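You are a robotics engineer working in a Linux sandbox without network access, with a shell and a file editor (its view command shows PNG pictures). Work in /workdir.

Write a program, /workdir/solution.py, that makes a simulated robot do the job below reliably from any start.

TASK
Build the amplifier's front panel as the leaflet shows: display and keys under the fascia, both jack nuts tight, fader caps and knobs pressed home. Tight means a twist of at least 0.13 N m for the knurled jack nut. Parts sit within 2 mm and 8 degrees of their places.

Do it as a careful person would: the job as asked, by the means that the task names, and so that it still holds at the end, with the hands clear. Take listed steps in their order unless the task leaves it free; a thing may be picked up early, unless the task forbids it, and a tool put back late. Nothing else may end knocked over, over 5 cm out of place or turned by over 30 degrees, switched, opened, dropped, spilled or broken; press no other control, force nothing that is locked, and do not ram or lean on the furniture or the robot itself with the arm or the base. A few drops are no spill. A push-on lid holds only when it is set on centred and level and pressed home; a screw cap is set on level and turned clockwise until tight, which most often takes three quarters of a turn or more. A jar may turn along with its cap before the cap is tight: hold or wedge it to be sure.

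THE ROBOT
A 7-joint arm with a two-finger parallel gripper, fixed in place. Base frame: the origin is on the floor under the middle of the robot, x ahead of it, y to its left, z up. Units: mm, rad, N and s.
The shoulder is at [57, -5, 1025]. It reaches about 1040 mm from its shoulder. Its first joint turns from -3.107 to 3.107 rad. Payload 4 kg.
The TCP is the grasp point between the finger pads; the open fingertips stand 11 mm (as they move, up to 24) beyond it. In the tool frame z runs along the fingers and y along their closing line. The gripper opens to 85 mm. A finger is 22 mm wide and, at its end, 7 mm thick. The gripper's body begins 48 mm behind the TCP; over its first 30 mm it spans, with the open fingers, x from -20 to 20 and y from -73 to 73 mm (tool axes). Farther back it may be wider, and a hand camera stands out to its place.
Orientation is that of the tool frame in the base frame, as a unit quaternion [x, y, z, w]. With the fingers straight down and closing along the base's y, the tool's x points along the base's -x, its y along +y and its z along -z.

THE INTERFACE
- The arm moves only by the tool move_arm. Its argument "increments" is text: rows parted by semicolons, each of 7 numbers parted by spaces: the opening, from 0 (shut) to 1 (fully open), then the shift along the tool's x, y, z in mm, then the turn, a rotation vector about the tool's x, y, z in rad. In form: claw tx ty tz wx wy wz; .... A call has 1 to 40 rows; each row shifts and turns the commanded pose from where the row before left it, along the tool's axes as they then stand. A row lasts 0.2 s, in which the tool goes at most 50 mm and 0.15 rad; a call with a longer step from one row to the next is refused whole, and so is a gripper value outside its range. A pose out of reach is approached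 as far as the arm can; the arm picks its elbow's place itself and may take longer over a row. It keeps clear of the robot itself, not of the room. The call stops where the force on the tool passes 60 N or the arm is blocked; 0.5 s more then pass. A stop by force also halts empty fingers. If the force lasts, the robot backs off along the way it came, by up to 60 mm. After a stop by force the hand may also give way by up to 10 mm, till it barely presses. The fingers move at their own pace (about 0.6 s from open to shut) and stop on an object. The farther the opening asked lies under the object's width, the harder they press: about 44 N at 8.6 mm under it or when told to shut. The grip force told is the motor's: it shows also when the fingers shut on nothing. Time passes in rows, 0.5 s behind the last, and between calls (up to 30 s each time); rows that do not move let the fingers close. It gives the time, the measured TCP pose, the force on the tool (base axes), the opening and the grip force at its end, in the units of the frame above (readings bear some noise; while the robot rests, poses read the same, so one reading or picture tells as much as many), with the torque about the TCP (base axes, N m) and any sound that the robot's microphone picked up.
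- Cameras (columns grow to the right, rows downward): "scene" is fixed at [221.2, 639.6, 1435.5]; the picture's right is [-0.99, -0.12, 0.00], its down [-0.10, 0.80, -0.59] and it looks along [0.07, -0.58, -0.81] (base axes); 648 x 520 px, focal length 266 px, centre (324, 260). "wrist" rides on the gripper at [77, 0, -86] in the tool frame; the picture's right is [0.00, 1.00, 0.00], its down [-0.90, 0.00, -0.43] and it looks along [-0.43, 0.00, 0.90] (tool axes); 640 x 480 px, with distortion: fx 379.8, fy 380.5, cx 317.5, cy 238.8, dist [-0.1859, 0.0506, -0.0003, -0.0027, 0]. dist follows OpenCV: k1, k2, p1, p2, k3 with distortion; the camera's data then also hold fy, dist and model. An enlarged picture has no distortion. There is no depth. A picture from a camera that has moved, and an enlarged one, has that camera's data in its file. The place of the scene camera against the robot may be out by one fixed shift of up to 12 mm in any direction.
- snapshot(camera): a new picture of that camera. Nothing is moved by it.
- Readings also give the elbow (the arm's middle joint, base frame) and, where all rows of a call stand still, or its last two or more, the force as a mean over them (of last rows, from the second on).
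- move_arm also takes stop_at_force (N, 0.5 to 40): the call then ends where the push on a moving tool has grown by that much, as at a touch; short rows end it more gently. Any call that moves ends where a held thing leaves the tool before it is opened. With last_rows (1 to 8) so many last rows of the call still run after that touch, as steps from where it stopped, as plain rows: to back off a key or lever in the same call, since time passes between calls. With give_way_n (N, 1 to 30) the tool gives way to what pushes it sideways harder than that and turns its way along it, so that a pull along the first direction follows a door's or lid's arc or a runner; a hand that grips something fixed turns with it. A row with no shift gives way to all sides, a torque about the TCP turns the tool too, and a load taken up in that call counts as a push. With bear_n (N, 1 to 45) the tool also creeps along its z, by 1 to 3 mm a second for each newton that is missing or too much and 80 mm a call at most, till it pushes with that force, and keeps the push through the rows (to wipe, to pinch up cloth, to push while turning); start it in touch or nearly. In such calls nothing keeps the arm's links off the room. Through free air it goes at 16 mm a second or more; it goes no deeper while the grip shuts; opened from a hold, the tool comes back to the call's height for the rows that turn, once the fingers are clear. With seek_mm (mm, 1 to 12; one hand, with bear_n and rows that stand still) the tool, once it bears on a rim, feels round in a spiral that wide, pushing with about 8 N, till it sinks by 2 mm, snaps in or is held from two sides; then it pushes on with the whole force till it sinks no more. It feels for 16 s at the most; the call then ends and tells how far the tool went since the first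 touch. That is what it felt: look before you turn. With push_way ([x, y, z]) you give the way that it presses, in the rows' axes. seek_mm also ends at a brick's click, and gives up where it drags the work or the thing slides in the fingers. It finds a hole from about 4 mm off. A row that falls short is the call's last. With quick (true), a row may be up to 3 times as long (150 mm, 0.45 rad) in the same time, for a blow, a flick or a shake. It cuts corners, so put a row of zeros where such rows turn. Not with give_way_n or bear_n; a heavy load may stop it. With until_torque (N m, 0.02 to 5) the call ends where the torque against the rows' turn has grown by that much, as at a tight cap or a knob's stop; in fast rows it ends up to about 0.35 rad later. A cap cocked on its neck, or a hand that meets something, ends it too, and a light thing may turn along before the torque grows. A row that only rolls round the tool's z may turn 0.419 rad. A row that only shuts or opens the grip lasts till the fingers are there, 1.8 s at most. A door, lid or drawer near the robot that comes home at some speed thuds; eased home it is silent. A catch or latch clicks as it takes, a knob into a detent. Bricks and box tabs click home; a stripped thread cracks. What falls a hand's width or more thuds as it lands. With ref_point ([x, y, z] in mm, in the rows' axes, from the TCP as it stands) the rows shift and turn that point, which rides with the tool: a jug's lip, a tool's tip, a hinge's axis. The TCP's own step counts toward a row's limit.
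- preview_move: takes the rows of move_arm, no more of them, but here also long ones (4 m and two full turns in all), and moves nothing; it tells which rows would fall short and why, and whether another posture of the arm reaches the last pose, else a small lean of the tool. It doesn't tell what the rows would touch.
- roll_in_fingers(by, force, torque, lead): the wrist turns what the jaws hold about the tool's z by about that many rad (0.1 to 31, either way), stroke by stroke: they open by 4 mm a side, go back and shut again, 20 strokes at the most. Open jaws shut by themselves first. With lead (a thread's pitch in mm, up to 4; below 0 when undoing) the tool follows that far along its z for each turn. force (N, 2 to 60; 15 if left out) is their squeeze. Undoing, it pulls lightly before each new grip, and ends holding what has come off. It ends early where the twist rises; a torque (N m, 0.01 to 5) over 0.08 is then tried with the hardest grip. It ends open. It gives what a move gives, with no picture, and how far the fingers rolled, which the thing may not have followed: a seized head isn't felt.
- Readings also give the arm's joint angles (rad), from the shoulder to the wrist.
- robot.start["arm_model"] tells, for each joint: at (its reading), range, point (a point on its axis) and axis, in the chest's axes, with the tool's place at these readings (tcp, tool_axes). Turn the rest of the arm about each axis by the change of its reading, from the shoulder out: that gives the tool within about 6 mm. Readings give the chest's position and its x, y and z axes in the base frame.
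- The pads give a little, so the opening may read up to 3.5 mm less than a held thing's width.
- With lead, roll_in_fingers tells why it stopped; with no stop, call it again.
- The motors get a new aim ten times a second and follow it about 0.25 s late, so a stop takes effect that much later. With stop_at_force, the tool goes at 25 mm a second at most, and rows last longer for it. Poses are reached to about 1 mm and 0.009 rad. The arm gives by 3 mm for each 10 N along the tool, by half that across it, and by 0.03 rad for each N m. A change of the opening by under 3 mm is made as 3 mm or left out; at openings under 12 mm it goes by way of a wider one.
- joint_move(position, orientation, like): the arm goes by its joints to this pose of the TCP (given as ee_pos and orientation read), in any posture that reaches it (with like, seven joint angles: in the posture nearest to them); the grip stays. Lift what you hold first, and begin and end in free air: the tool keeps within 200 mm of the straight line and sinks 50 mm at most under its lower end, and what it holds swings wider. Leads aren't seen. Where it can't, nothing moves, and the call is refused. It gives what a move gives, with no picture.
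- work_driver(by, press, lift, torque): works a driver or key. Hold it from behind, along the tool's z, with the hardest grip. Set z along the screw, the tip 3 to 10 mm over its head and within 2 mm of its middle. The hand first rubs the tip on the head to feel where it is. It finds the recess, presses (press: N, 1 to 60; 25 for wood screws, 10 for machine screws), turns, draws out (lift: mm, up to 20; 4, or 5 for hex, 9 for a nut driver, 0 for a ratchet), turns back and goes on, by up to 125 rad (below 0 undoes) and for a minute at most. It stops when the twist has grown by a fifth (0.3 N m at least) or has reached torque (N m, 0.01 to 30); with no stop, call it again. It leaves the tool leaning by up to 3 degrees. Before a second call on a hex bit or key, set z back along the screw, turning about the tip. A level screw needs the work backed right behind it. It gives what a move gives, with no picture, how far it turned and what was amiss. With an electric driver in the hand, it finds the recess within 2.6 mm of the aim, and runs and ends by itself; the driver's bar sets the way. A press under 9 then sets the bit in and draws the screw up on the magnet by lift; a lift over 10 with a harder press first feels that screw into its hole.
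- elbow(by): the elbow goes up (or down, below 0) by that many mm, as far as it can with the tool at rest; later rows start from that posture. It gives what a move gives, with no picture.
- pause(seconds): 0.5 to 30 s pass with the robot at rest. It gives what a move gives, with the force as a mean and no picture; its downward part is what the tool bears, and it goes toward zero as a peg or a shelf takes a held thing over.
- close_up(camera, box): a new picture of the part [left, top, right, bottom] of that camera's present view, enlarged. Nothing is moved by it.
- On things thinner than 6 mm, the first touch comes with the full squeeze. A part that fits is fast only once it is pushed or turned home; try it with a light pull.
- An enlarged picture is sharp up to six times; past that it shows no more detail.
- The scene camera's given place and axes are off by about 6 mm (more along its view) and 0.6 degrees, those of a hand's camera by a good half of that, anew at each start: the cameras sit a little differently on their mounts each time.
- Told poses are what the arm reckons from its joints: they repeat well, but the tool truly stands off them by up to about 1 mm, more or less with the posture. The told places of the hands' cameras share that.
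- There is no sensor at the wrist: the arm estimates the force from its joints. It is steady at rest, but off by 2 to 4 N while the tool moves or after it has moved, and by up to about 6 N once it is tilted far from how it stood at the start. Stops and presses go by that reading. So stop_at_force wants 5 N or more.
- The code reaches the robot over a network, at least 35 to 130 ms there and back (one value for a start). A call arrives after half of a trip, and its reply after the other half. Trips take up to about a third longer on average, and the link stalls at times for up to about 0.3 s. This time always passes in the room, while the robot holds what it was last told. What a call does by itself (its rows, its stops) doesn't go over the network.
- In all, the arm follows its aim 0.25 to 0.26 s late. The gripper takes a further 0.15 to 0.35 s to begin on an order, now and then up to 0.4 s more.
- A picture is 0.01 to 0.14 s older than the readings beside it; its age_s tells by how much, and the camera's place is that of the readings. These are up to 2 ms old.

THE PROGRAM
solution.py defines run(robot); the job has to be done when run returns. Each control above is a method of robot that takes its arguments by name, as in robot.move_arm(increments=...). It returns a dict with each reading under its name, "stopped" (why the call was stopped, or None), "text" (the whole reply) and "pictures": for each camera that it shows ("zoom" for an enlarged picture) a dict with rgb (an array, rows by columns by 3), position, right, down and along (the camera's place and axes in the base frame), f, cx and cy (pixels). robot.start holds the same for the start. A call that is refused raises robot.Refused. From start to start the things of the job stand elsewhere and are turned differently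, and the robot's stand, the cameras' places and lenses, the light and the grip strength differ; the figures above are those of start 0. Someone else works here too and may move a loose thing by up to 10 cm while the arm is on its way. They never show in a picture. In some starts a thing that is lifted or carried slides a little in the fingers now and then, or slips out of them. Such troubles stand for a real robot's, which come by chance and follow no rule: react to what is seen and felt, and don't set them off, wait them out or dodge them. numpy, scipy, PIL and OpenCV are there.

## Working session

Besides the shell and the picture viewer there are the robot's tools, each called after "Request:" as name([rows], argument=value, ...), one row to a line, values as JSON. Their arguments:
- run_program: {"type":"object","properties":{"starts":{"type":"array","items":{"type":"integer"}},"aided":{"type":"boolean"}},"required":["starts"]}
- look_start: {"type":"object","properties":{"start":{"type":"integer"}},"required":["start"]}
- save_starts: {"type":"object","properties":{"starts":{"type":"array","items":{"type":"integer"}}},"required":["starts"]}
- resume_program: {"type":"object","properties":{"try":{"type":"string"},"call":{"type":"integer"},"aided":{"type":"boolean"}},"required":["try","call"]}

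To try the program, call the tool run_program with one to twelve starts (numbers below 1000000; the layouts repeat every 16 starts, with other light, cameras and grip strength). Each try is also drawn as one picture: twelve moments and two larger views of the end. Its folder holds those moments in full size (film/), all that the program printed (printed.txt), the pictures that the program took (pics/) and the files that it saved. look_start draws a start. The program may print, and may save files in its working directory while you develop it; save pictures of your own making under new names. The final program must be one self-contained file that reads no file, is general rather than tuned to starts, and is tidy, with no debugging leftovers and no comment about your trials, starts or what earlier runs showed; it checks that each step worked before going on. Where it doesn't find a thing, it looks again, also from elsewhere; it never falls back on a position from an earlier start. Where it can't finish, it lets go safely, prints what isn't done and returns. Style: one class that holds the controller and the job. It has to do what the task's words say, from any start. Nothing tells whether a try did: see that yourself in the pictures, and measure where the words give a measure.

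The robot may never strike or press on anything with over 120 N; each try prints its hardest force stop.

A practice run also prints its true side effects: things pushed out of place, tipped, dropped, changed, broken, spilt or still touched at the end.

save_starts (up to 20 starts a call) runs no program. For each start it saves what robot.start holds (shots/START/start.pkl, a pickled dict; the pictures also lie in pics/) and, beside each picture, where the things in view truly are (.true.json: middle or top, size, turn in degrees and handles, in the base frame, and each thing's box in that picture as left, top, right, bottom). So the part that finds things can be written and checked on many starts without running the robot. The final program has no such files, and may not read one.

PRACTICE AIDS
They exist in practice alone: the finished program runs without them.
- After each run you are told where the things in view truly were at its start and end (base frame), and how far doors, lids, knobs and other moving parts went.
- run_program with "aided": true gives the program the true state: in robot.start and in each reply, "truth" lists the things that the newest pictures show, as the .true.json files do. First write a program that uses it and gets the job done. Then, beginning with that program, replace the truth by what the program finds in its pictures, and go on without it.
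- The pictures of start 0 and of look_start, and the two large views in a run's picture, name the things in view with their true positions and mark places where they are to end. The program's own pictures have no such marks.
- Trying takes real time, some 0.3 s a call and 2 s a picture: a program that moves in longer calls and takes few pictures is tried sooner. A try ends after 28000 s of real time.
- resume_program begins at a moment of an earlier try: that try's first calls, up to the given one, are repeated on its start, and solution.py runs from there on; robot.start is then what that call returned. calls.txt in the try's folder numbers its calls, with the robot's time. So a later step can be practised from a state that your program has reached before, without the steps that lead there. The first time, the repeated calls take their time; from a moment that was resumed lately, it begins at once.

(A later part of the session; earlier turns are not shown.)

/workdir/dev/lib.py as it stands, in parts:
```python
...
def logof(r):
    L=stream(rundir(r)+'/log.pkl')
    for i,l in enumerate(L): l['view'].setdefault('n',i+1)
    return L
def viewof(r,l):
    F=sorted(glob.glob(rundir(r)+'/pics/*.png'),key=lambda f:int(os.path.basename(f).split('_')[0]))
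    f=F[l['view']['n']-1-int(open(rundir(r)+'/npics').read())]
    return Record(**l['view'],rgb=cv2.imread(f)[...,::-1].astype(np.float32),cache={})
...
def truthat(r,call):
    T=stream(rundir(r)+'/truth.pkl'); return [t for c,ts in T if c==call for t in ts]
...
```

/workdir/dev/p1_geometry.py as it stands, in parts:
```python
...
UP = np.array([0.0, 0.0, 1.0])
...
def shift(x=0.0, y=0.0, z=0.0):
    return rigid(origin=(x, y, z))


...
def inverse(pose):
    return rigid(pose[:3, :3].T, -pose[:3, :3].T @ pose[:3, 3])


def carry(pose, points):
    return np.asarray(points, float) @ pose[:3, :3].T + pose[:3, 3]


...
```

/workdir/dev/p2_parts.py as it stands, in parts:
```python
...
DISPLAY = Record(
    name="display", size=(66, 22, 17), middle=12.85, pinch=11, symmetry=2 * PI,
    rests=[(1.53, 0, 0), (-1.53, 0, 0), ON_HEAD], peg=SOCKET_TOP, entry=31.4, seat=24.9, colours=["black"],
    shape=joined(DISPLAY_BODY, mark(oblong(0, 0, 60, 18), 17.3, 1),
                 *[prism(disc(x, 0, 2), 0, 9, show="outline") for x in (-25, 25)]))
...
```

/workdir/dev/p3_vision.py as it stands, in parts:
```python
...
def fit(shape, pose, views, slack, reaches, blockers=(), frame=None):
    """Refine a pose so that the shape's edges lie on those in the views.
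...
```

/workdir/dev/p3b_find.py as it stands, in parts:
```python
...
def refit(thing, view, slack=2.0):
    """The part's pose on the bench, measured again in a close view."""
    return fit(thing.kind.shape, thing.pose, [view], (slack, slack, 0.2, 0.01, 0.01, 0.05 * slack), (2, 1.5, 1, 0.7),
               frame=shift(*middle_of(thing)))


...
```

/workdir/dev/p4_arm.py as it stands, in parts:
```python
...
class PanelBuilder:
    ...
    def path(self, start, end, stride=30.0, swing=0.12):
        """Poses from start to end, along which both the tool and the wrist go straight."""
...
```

```bash
cd /workdir; cat dev/show.py; python - <<'E'
exec(open('/workdir/dev/lib.py').read())
L=logof('033_start1135')
print([(i,l['tag']) for i,l in enumerate(L[:28])])
for c in (33,):
    for t in truthat('033_start1135',L[7]['view']['call']):
        if 'disp' in t['name']: print(t)
E
python dev/show.py 033_start1135 7 8 9 10 22 19; ls runs/033_start1121; tail -5 runs/033_start1121/printed.txt
```

```text
exec(open('/workdir/dev/lib.py').read())
import sys
r=sys.argv[1]; L=logof(r)
if len(sys.argv)==2: print(' '.join('%d:%s@%d'%(i,l['tag'],l['view']['call']) for i,l in enumerate(L))); sys.exit()
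ims=[]
for i in sys.argv[2:]:
    if ':' in i: r,i=i.split(':'); L=logof(r)
    l=L[int(i)]; v=viewof(r,l); it=[]
    if 'pose' in l: it.append((KINDS[l['kind']].shape,l['pose']))
    for k,sh in (('board',BOARD),('fascia',FASCIA),('covered',COVERED_BOARD)):
        if k in l: it.append((sh,l[k]))
    im=draw(v,it); cv2.putText(im,i+' '+l['tag'],(5,18),0,.6,(255,255,0),2)
    ims.append(cv2.resize(im,(640,480) if len(sys.argv)<9 else (400,300),interpolation=cv2.INTER_AREA))
save('/tmp/a.png',tile(ims,min(3 if len(ims)<7 else 4,len(ims))))
[(0, 'survey'), (1, 'survey'), (2, 'survey'), (3, 'survey'), (4, 'survey'), (5, 'survey'), (6, 'survey'), (7, 'display'), (8, 'display'), (9, 'display'), (10, 'take'), (11, 'display'), (12, 'display'), (13, 'display'), (14, 'take'), (15, 'display'), (16, 'display'), (17, 'display'), (18, 'take'), (19, 'display'), (20, 'display'), (21, 'display'), (22, 'take'), (23, 'held'), (24, 'panel'), (25, 'panel'), (26, 'check'), (27, 'wide')]
{'name': 'display module', 'centre': [442.0, 177.0, 753.0], 'size': [66.0, 22.0, 17.0], 'yaw': -110.0, 'tilt': 15, 'foot_top_z': [737.0, 769.0]}
calls.txt
film
film.png
joints.txt
log.pkl
notes.txt
npics
pics
printed.txt
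solution.py
state0.pkl
state1.pkl
state10.pkl
state11.pkl
state12.pkl
state13.pkl
state14.pkl
state15.pkl
state16.pkl
state17.pkl
state2.pkl
state3.pkl
state4.pkl
state5.pkl
state6.pkl
state7.pkl
state8.pkl
state9.pkl
truth.pkl
The front panel is built.
```

View /tmp/a.png

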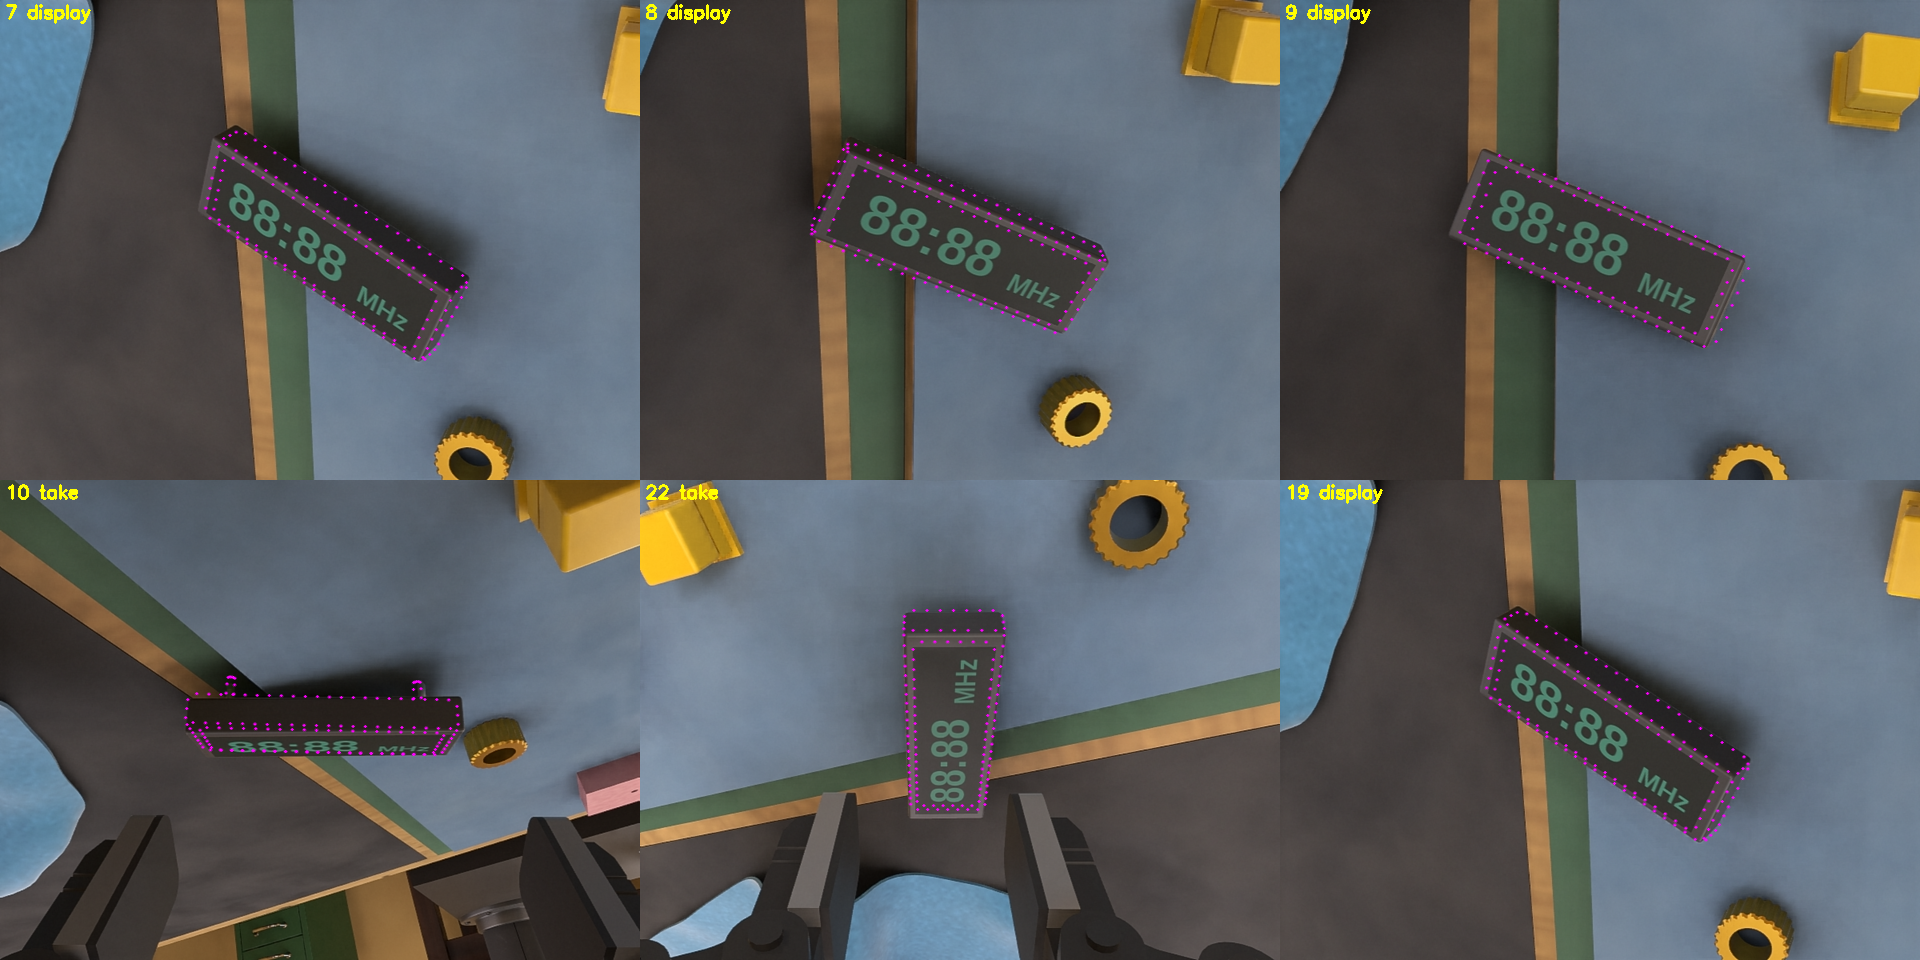

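```bash
cd /workdir; sed -n 1,109p dev/p2_parts.py; cat > dev/t68.py <<'E'
exec(open('/workdir/dev/lib.py').read())
import sys
for d in sorted(sum([glob.glob('/workdir/runs/'+a) for a in sys.argv[1:]],[])):
    r=os.path.basename(d); L=logof(r); groups={}
    for i,l in enumerate(L):
        if l['tag']=='display': groups.setdefault(l['pose'].tobytes(),[]).append(l)
    for g in groups.values():
        V=[viewof(r,l) for l in g]; P=g[0]['pose']; centre=shift(z=DISPLAY.middle)
        T=[t for t in truthat(r,g[0]['view']['call']) if 'disp' in t['name']]
        out=[]
        for sh in [(0,0,0),(-2,0,0),(2,0,0),(0,-2,0),(0,2,0),(0,0,-2),(0,0,2)]:
            f=fit(DISPLAY.shape,P@shift(*sh),V,(1,1,1,.1,.05,.05),(1.5,1.5,1,.8,.7),frame=P@centre)
            out.append('%.2f(%.1f,%.1f,%.1f)'%(f.support,*(carry(inverse(P)@f.pose,DISPLAY.middle*UP)-DISPLAY.middle*UP)))
        print(r[-4:],*out,T and (np.array(T[0]['centre'])-carry(P,8.5*UP))@P[:3,:3])
E
python dev/t68.py '033_*'
```

```text
# ---------------------------------------------------------------- the product

FRONT_ROW, BACK_ROW, FADER_ROW = -22.0, 22.0, 20.0
KEY_PLACES = {"blue": (-82, FRONT_ROW), "green": (-56, FRONT_ROW), "yellow": (-30, FRONT_ROW),
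              "white": (-4, FRONT_ROW), "red": (-124, BACK_ROW)}
TONE_PLACES = {"blue": (26, FRONT_ROW), "green": (56, FRONT_ROW), "red": (86, FRONT_ROW)}
VOLUME_PLACE = (112, 19)
JACK_PLACES = ((-116, FRONT_ROW), (116, FRONT_ROW))
FADER_PLACES = ((-25, 26), (-1, 18), (23, 13), (47, 20), (71, 28))
DISPLAY_PLACE = (-74, BACK_ROW)
SWITCH_TOP, RAIL_TOP, STEM_TOP, SOCKET_TOP, JACK_TOP, LEVER_TOP, SHAFT_TOP = 26.3, 35.8, 35.9, 33.6, 47.2, 49.9, 55.0
KEY_BRIM = 17.2
PLATE, HANDLE_X, HANDLE_Y, HANDLE_TOP = 3.0, 150.0, 32.0, 35.0


def board_shape():
    bodies = [prism(oblong(0, 0, 336, 104), 0, 8, 16, "top"),
              prism(oblong(0, 0, 300, 84), 8, 21, show="none"),
              prism(oblong(*DISPLAY_PLACE, 60, 12), 21, SOCKET_TOP, show="none")]
    for side in (-1, 1):
        bodies.append(prism(oblong(side * 150.5, 0, 9, 84), 8, RAIL_TOP, 8, "top"))
    for x, y in FADER_PLACES:
        bodies += [prism(oblong(x, FADER_ROW, 8.7, 39.8), 21, 31.8, 5, "top", -1),
                   prism(oblong(x, y, 1.8, 4.8), 31.8, LEVER_TOP, show="none")]
    for place in KEY_PLACES.values():
        bodies += [prism(oblong(*place, 13, 13), 21, SWITCH_TOP, 5, "top"),
                   prism(oblong(*place, 3.9, 3.9), SWITCH_TOP, STEM_TOP, 2, "top", -1)]
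    for place in (*TONE_PLACES.values(), VOLUME_PLACE):
        bodies += [prism(disc(*place, 15.2, 16), 21, 35.6, show="top", sign=-1),
                   prism(disc(*place, 6), 35.6, SHAFT_TOP - 1, show="none"),
                   mark(disc(*place, 4.15, 8), SHAFT_TOP, -1)]
    for place in JACK_PLACES:
        bodies += [prism(oblong(*place, 15.9, 15.9), 21, RAIL_TOP, 5, "top"),
                   prism(disc(*place, 9.4), RAIL_TOP, JACK_TOP - 0.5, show="none"),
                   mark(disc(*place, 5.8), JACK_TOP, 1)]
    return joined(*bodies)


def fascia_shape():
    holes = [oblong(*place, 15.6, 15.6) for place in KEY_PLACES.values()]
    holes += [oblong(x, FADER_ROW, 4.05, 33.8) for x, _ in FADER_PLACES]
    holes += [disc(*place, 7.4) for place in (*TONE_PLACES.values(), VOLUME_PLACE)]
    holes += [disc(*place, 10.8) for place in JACK_PLACES] + [oblong(*DISPLAY_PLACE, 68.1, 24.6)]
    bodies = [prism(oblong(0, 0, 320, 88), 0, PLATE, 5, "top")] + [mark(h, PLATE, 0, 4) for h in holes]
    for side in (-1, 1):
        x = side * HANDLE_X
        bodies += [prism(oblong(x, 0, 9, 73), HANDLE_TOP - 9, HANDLE_TOP, show="none")]
        bodies += [prism(disc(x, y, 9), PLATE, HANDLE_TOP, show="none") for y in (-HANDLE_Y, HANDLE_Y)]
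    return joined(*bodies)


BOARD, FASCIA = board_shape(), fascia_shape()
FASCIA_SEAT = shift(z=RAIL_TOP)
COVER = joined(placed(FASCIA, FASCIA_SEAT), prism(oblong(0, 0, 320, 88), 8, RAIL_TOP + PLATE, show="none"))
COVERED_BOARD = joined(BOARD, COVER)
JOB_BOARD = prism(oblong(0, -95, 716, 336), -9, 0, show="none")
FOAM = prism(oblong(-243, -218, 90, 36), 0, 10, show="none")
BENCH_TOP, BENCH_EDGE, LEAFLET_LEFT, LEAFLET_FOOT = -9.0, -302.0, -185.0, 87.0
BENCH_HEIGHT = 750.0

# Log ratios to the job board's blue: red over green, blue over green, and brightness.
COLOURS = {"red": (1.0, -0.18, -0.35), "green": (-0.4, -0.55, -0.4), "blue": (-0.15, 0.33, -0.25),
           "yellow": (0.35, -0.95, 0.05), "brass": (0.3, -0.6, -0.15), "white": (0.2, -0.2, 0.35),
           "silver": (0.2, -0.22, 0.2), "black": (0.12, -0.14, -0.5), "bare": (0, 0, 0)}


def underside(outline):
    return mark(outline[::-1], 0, -1, 1.5, -UP)


# Each kind of loose part stands on z = 0 of its own frame. It is held between its middle and pinch;
# symmetry is the turn about z that leaves it the same (0: any); rests are the turns that lay it on
# its other faces. In the panel frame, it meets what takes it at the height peg, has surely
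# entered it under the height entry, and is home at seat.
UPRIGHT, ON_SIDE, ON_END, ON_HEAD = (0, 0, 0), (PI / 2, 0, 0), (0, PI / 2, 0), (PI, 0, 0)
KEY = Record(
    name="key cap", size=(14, 14, 18), middle=9, pinch=12.5, symmetry=PI / 2, rests=[(1.66, 0, 0), ON_HEAD],
    peg=STEM_TOP, entry=32.6, seat=28.8, colours=list(KEY_PLACES),
    shape=joined(prism(oblong(0, 0, KEY_BRIM, KEY_BRIM), 0, 1.3, 2, "outline"),
                 prism(oblong(0, 0, 13.9, 13.9), 1.3, 6.9, 2, "top"),
                 prism(oblong(0, 0, 13, 13), 6.9, 18, 2), underside(oblong(0, 0, 5, 5))))
NUT = Record(
    name="jack nut", size=(18, 18, 9), middle=4.5, pinch=4.5, symmetry=0, rests=[ON_SIDE, ON_HEAD],
    peg=JACK_TOP, entry=46.6, seat=RAIL_TOP + PLATE, colours=["brass"],
    shape=joined(prism(disc(0, 0, 17.4), 0, 9.2), mark(disc(0, 0, 10.65, 24), 9.2, 1),
                 underside(disc(0, 0, 10.65, 24))))
FADER = Record(
    name="fader cap", size=(12, 16, 14), middle=7, pinch=8.5, symmetry=PI, rests=[ON_SIDE, ON_END, ON_HEAD],
    peg=LEVER_TOP, entry=46, seat=39.9, colours=["black"],
    shape=joined(prism(oblong(0, 0, 11.9, 16), 0, 9.55, 2), prism(oblong(0, 0, 11.1, 15.25), 9.55, 14.1, 2, "outline"),
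                 mark(oblong(0, 0, 11, 1.5), 14.29, -1, 1.5)))
TONE = Record(
    name="tone knob", size=(18, 18, 19), middle=9.5, pinch=10.5, symmetry=0, rests=[ON_SIDE, ON_HEAD],
    peg=SHAFT_TOP, entry=50, seat=40.0, colours=list(TONE_PLACES),
    shape=joined(prism(disc(0, 0, 18.1), 0, 15.3, show="outline"), prism(disc(0, 0, 18.8), 15.3, 16.3, show="top"),
                 prism(disc(0, 0, 15.1), 16.3, 19, show="top"), underside(disc(0, 0, 8))))
VOLUME = Record(
    name="volume knob", size=(32, 32, 20), middle=10, pinch=11, symmetry=0, rests=[ON_SIDE, ON_HEAD],
    peg=SHAFT_TOP, entry=50, seat=40.0, colours=["silver"],
    shape=joined(prism(disc(0, 0, 31.6), 0.45, 19.65), prism(disc(0, 0, 28), 0, 20, show="none"),
                 underside(disc(0, 0, 8))))
DISPLAY_BODY = prism(oblong(0, 0, 66, 22), 9, 17, radius=1.0)
DISPLAY = Record(
    name="display", size=(66, 22, 17), middle=12.85, pinch=11, symmetry=2 * PI,
    rests=[(1.53, 0, 0), (-1.53, 0, 0), ON_HEAD], peg=SOCKET_TOP, entry=31.4, seat=24.9, colours=["black"],
    shape=joined(DISPLAY_BODY, mark(oblong(0, 0, 60, 18), 17.3, 1),
                 *[prism(disc(x, 0, 2), 0, 9, show="outline") for x in (-25, 25)]))
ON_PINS = [(0.68, 0, 0), (-0.68, 0, 0)]
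SMALL_KINDS = (KEY, NUT, FADER, TONE, VOLUME)
1120 0.59(-0.3,-0.1,-1.3) 0.51(-1.2,-0.7,-0.4) 0.49(1.3,-0.7,-0.4) 0.53(-0.0,-0.8,-0.3) 0.40(-0.0,0.6,0.1) 0.60(-0.3,0.3,-2.1) 0.52(0.2,-1.1,0.6) [ 0.56  0.79 -1.37]
1120 0.62(0.0,-0.1,-0.2) 0.59(-0.3,-0.1,-0.2) 0.45(2.1,-0.0,-0.2) 0.61(0.1,-1.5,-0.4) 0.63(-0.0,0.5,-0.1) 0.58(0.1,-0.4,-0.5) 0.51(0.0,-1.0,1.0) [-0.05 -1.05  0.02]
1120 0.87(-0.0,0.1,0.1) 0.69(-2.6,0.1,0.1) 0.68(2.7,-0.0,-0.0) 0.53(-0.0,-1.6,-0.1) 0.60(-0.0,1.0,0.5) 0.70(-0.0,0.1,-0.7) 0.86(-0.0,0.2,0.4) [0.35 0.66 0.07]
1121 0.78(0.0,-0.0,0.0) 0.58(-2.4,-0.3,0.2) 0.59(1.9,-0.3,0.2) 0.77(0.1,-0.6,0.3) 0.78(-0.0,0.4,-0.2) 0.47(0.0,0.2,-0.9) 0.26(-0.0,0.4,1.8) [0.6  0.42 0.46]
1121 0.65(0.0,0.0,-0.0) 0.61(-1.4,-0.7,1.0) 0.65(0.9,-0.6,0.9) 0.61(0.0,-0.6,0.2) 0.49(-0.1,1.6,-0.4) 0.68(-0.0,0.1,-0.3) 0.66(0.1,-0.1,0.3) [ 0.17 -0.    0.4 ]
1121 0.75(0.0,-0.0,-0.1) 0.51(-2.0,-0.0,-0.2) 0.55(1.3,-0.0,-0.2) 0.35(0.0,-2.3,0.1) 0.45(0.1,1.1,0.9) 0.74(0.0,0.0,-0.6) 0.74(0.0,-0.1,0.5) [ 0.98 -0.59  1.79]
1121 0.70(0.0,-0.1,-0.4) 0.54(-2.2,-0.1,-0.2) 0.54(1.4,-0.1,-0.0) 0.67(0.0,-0.2,-0.2) 0.68(-0.0,0.0,-0.3) 0.68(-0.0,-0.1,-0.8) 0.69(0.1,-0.1,0.3) [-0.25 -0.24  0.87]
1121 0.70(0.0,0.2,-0.4) 0.47(-1.8,0.2,-0.4) 0.44(1.8,0.2,-0.3) 0.73(0.0,0.1,-0.4) 0.66(0.0,0.6,-0.3) 0.72(0.0,0.2,-0.9) 0.67(0.0,0.1,0.7) [-0.28 -0.65  0.25]
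1121 0.62(-0.0,-0.0,-0.2) 0.42(-1.9,0.0,-0.3) 0.42(1.7,-0.0,-0.3) 0.64(-0.0,-0.4,-0.2) 0.60(-0.0,0.1,-0.2) 0.62(-0.0,0.0,-0.9) 0.64(0.0,-0.1,0.7) [-0.17 -0.59 -0.09]
1121 0.77(-0.0,-0.1,0.0) 0.73(-0.3,-0.4,-0.0) 0.63(1.6,-0.4,-0.1) 0.69(-0.1,-1.0,-0.1) 0.63(-0.1,1.8,0.4) 0.46(0.1,0.3,-0.7) 0.68(0.0,0.5,0.6) [0.48 1.05 0.77]
1121 0.84(-0.0,-0.0,0.0) 0.67(-2.5,0.0,0.0) 0.64(2.4,0.1,0.1) 0.58(0.0,-1.6,-0.1) 0.84(0.0,0.3,0.2) 0.71(0.0,0.0,-0.7) 0.79(0.0,0.2,0.3) [-0.62  0.   -0.17]
1122 0.81(0.0,0.1,-0.0) 0.65(-2.7,0.1,0.1) 0.71(2.7,0.2,0.3) 0.54(-0.1,-1.1,-0.5) 0.46(0.0,1.9,0.2) 0.80(-0.1,0.3,-0.9) 0.80(0.1,0.1,0.4) [-0.3   0.34  0.14]
1123 0.75(-0.0,0.0,0.1) 0.60(-2.7,0.1,0.2) 0.60(2.3,0.1,0.3) 0.61(0.2,-1.6,-1.0) 0.58(-0.1,1.4,0.5) 0.69(0.1,-0.2,-0.5) 0.76(-0.1,0.2,0.5) [ 0.63 -0.44  0.94]
1123 0.72(-0.0,-0.1,0.1) 0.60(-2.8,-0.1,-0.1) 0.59(2.8,0.1,-0.0) 0.54(-0.0,-1.4,-0.1) 0.68(-0.1,1.4,0.7) 0.71(0.0,-0.1,-0.5) 0.58(-0.1,0.2,1.2) [-0.67 -1.    0.63]
1124 0.73(0.0,0.0,-0.0) 0.59(-2.3,0.1,0.1) 0.69(0.4,0.2,0.2) 0.63(-0.0,-1.0,-0.2) 0.73(0.0,0.5,0.2) 0.52(-0.0,0.4,-1.4) 0.53(0.1,-0.3,0.8) [ 0.37 -0.46  0.98]
1124 0.74(-0.0,0.2,0.6) 0.66(-2.7,-0.0,-0.1) 0.67(2.9,-0.1,-0.1) 0.73(-0.0,-0.0,0.4) 0.72(-0.0,1.5,1.3) 0.81(0.0,-0.2,-0.5) 0.74(-0.0,0.3,1.0) [-0.19  1.44  1.07]
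1125 0.84(0.0,0.1,0.0) 0.68(-2.6,0.1,-0.1) 0.67(2.5,0.1,0.0) 0.50(-0.0,-1.6,-0.1) 0.54(0.1,1.8,0.9) 0.83(-0.1,0.1,-0.4) 0.86(0.1,0.1,0.4) [0.29 0.6  1.24]
1126 0.87(-0.0,-0.0,0.2) 0.72(-2.8,0.0,0.1) 0.74(2.8,0.1,-0.1) 0.51(-0.0,-1.8,0.3) 0.49(-0.0,1.8,0.1) 0.86(0.0,0.1,-0.3) 0.89(-0.1,-0.1,0.6) [ 0.19 -0.15  0.64]
1127 0.84(0.0,0.1,-0.1) 0.69(-2.7,0.1,0.2) 0.66(2.7,0.1,-0.1) 0.55(-0.0,-1.4,0.3) 0.54(-0.0,1.7,-0.0) 0.84(0.1,0.1,-0.5) 0.85(-0.1,0.1,0.3) [ 0.11 -0.65  0.11]
1132 0.74(0.0,0.0,0.0) 0.74(-0.3,-0.2,0.3) 0.61(2.7,0.1,-0.1) 0.75(-0.2,-0.3,0.3) 0.48(0.4,1.1,-0.5) 0.70(0.2,0.3,-0.4) 0.75(-0.2,-0.2,0.5) [ 0.55  0.02 -0.7 ]
1133 0.77(-0.1,-0.0,0.1) 0.65(-2.3,0.0,0.0) 0.67(2.6,-0.0,0.1) 0.59(-0.5,-1.5,1.0) 0.45(0.3,1.3,-0.9) 0.66(0.2,-0.1,-1.0) 0.79(-0.3,-0.1,0.5) [-0.16  1.12 -0.57]
1134 0.78(-0.0,-0.0,0.1) 0.67(-2.8,-0.0,-0.1) 0.62(2.4,-0.1,0.1) 0.60(0.3,-1.6,0.9) 0.52(-0.1,1.7,-0.1) 0.76(-0.1,-0.0,-0.3) 0.77(0.1,-0.1,0.4) [ 0.14 -0.09 -0.09]
1135 0.69(0.0,0.1,0.2) 0.67(-1.9,0.1,0.1) 0.61(1.5,0.1,0.0) 0.49(-0.3,-1.7,-1.1) 0.63(-0.2,1.5,1.7) 0.64(-0.1,-0.2,-0.6) 0.67(-0.1,0.4,1.0) [1.86 0.75 3.28]
1135 0.67(0.1,0.1,0.2) 0.67(-1.4,0.1,0.0) 0.63(1.5,0.1,0.1) 0.50(-0.1,-1.7,-1.1) 0.71(-0.1,1.6,1.9) 0.68(0.0,-0.1,-0.5) 0.57(-0.3,0.1,1.6) [1.78 0.39 3.1 ]
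1135 0.66(0.1,0.0,0.1) 0.68(-1.5,-0.0,-0.0) 0.61(1.6,-0.0,-0.1) 0.46(-0.2,-1.8,-1.2) 0.70(-0.1,1.5,1.8) 0.69(-0.0,-0.2,-0.6) 0.66(-0.0,0.3,0.9) [1.71 0.53 3.12]
1135 0.67(-0.0,0.1,0.1) 0.68(-1.6,0.0,-0.0) 0.63(1.4,0.1,0.1) 0.50(-0.2,-1.7,-1.1) 0.72(-0.2,1.5,1.8) 0.68(-0.1,-0.1,-0.5) 0.68(0.0,0.4,1.0) [1.75 0.5  3.13]
```

```bash
cd /workdir; cat > dev/t69.py <<'E'
exec(open('/workdir/dev/lib.py').read())
import sys
for d in sorted(sum([glob.glob('/workdir/runs/'+a) for a in sys.argv[1:]],[])):
    r=os.path.basename(d); L=logof(r); groups={}
    for i,l in enumerate(L):
        if l['tag']=='display': groups.setdefault(l['pose'].tobytes(),[]).append((i,l))
    for g in groups.values():
        nxt=L[g[-1][0]+1]; g=[l for _,l in g]
        V=[viewof(r,l) for l in g]; P=g[0]['pose']; centre=shift(z=DISPLAY.middle)
        T=[t for t in truthat(r,g[0]['view']['call']) if 'disp' in t['name']]
        out=[]; t0=time.process_time()
        def refined(pose): return fit(DISPLAY.shape,pose,V,(1,1,1,.1,.05,.05),(1.5,1.5,1,.8,.7),frame=pose@centre)
        f=refined(P)
        for it in range(3):
            tk=refit(Record(kind=DISPLAY,pose=f.pose),viewof(r,nxt),1.0).support if nxt['tag']=='take' else 0
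            out.append('%.2f/t%.2f(%.1f,%.1f,%.1f)'%(f.support,tk,*(carry(inverse(P)@f.pose,DISPLAY.middle*UP)-DISPLAY.middle*UP)))
            if it<2: f=max([f]+[refined(f.pose@shift(*s)) for s in itertools.product((-1.5,1.5),repeat=3)],key=lambda f:f.support)
        print(r[-4:],*out,T and (np.array(T[0]['centre'])-carry(f.pose,8.5*UP))@P[:3,:3],'%.0f'%(time.process_time()-t0))
E
python dev/t69.py '033_*'
```

```text
1120 0.59/t0.48(-0.3,-0.1,-1.3) 0.61/t0.57(-0.5,0.5,-2.5) 0.61/t0.57(-0.5,0.5,-2.5) [ 1.06 -0.12  1.16] 1
1120 0.62/t0.61(0.0,-0.1,-0.2) 0.65/t0.63(-0.2,0.5,0.0) 0.65/t0.63(-0.2,0.5,0.0) [ 0.14 -1.56 -0.02] 1
1120 0.87/t0.86(-0.0,0.1,0.1) 0.87/t0.86(-0.0,0.1,0.1) 0.87/t0.86(-0.0,0.1,0.1) [0.36 0.59 0.  ] 1
1121 0.78/t0.88(0.0,-0.0,0.0) 0.78/t0.86(-0.2,0.5,-0.3) 0.78/t0.86(-0.2,0.5,-0.3) [ 0.77 -0.1   0.77] 1
1121 0.65/t0.88(0.0,0.0,-0.0) 0.68/t0.72(-0.1,0.3,-0.3) 0.68/t0.72(-0.1,0.3,-0.3) [ 0.31 -0.26  0.73] 1
1121 0.75/t0.51(0.0,-0.0,-0.1) 0.75/t0.51(0.0,-0.0,-0.1) 0.75/t0.51(0.0,-0.0,-0.1) [ 0.94 -0.57  1.86] 1
1121 0.70/t0.64(0.0,-0.1,-0.4) 0.70/t0.64(0.0,-0.1,-0.4) 0.70/t0.64(0.0,-0.1,-0.4) [-0.29 -0.48  1.23] 1
1121 0.70/t0.70(0.0,0.2,-0.4) 0.70/t0.70(0.0,0.2,-0.4) 0.70/t0.70(0.0,0.2,-0.4) [-0.29 -0.68  0.64] 1
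1121 0.62/t0.68(-0.0,-0.0,-0.2) 0.68/t0.44(0.1,-0.6,0.4) 0.68/t0.44(0.1,-0.6,0.4) [-0.3  -0.65 -0.5 ] 1
1121 0.77/t0.71(-0.0,-0.1,0.0) 0.77/t0.71(-0.0,-0.1,0.0) 0.77/t0.71(-0.0,-0.1,0.0) [0.49 1.18 0.76] 1
1121 0.84/t0.95(-0.0,-0.0,0.0) 0.84/t0.95(-0.1,0.3,0.3) 0.84/t0.95(-0.1,0.3,0.3) [-0.53 -0.34 -0.51] 1
1122 0.81/t0.91(0.0,0.1,-0.0) 0.81/t0.91(0.0,0.1,-0.0) 0.81/t0.91(0.0,0.1,-0.0) [-0.31  0.21  0.15] 1
1123 0.75/t0.81(-0.0,0.0,0.1) 0.76/t0.83(0.0,0.4,0.5) 0.77/t0.82(0.1,0.4,0.6) [ 0.58 -0.91  0.33] 1
1123 0.72/t0.83(-0.0,-0.1,0.1) 0.75/t0.83(0.1,-0.3,-0.3) 0.75/t0.83(0.1,-0.3,-0.3) [-0.83 -0.67  0.89] 1
1124 0.73/t0.79(0.0,0.0,-0.0) 0.74/t0.79(-0.1,-0.5,-0.4) 0.74/t0.79(-0.1,-0.5,-0.4) [ 0.51 -0.    1.35] 1
1124 0.74/t0.84(-0.0,0.2,0.6) 0.76/t0.83(0.1,0.5,1.2) 0.76/t0.83(0.1,0.5,1.2) [-0.27  0.51 -0.12] 1
1125 0.84/t0.89(0.0,0.1,0.0) 0.84/t0.89(0.0,0.1,0.0) 0.84/t0.89(0.0,0.1,0.0) [0.29 0.46 1.24] 1
1126 0.87/t0.89(-0.0,-0.0,0.2) 0.88/t0.96(0.0,-0.2,0.6) 0.88/t0.96(0.0,-0.2,0.6) [0.18 0.02 0.07] 1
1127 0.84/t0.96(0.0,0.1,-0.1) 0.84/t0.96(0.0,0.1,-0.1) 0.84/t0.96(0.0,0.1,-0.1) [ 0.1  -0.78  0.19] 1
1132 0.74/t0.85(0.0,0.0,0.0) 0.76/t0.82(-0.5,-0.5,0.7) 0.76/t0.80(-0.7,-0.7,1.0) [ 1.32  0.78 -1.67] 1
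1133 0.77/t0.86(-0.1,-0.0,0.1) 0.78/t0.78(0.4,0.3,-0.5) 0.81/t0.88(-0.3,-0.2,0.5) [ 0.19  1.35 -1.09] 1
1134 0.78/t0.83(-0.0,-0.0,0.1) 0.78/t0.83(-0.0,-0.0,0.1) 0.78/t0.83(-0.0,-0.0,0.1) [ 0.15 -0.03 -0.17] 1
1135 0.69/t0.35(0.0,0.1,0.2) 0.69/t0.83(-0.8,1.6,2.3) 0.69/t0.83(-0.8,1.6,2.3) [ 2.69 -0.93  1.03] 1
1135 0.67/t0.34(0.1,0.1,0.2) 0.72/t0.84(-0.6,1.6,2.3) 0.72/t0.84(-0.6,1.6,2.3) [ 2.37 -1.32  0.84] 1
1135 0.66/t0.38(0.1,0.0,0.1) 0.70/t0.92(-0.6,1.5,2.2) 0.70/t0.92(-0.6,1.5,2.2) [ 2.37 -1.07  0.97] 1
1135 0.67/t0.67(-0.0,0.1,0.1) 0.73/t0.75(-0.7,1.6,2.2) 0.73/t0.75(-0.7,1.6,2.2) [ 2.51 -1.16  0.94] 1
```

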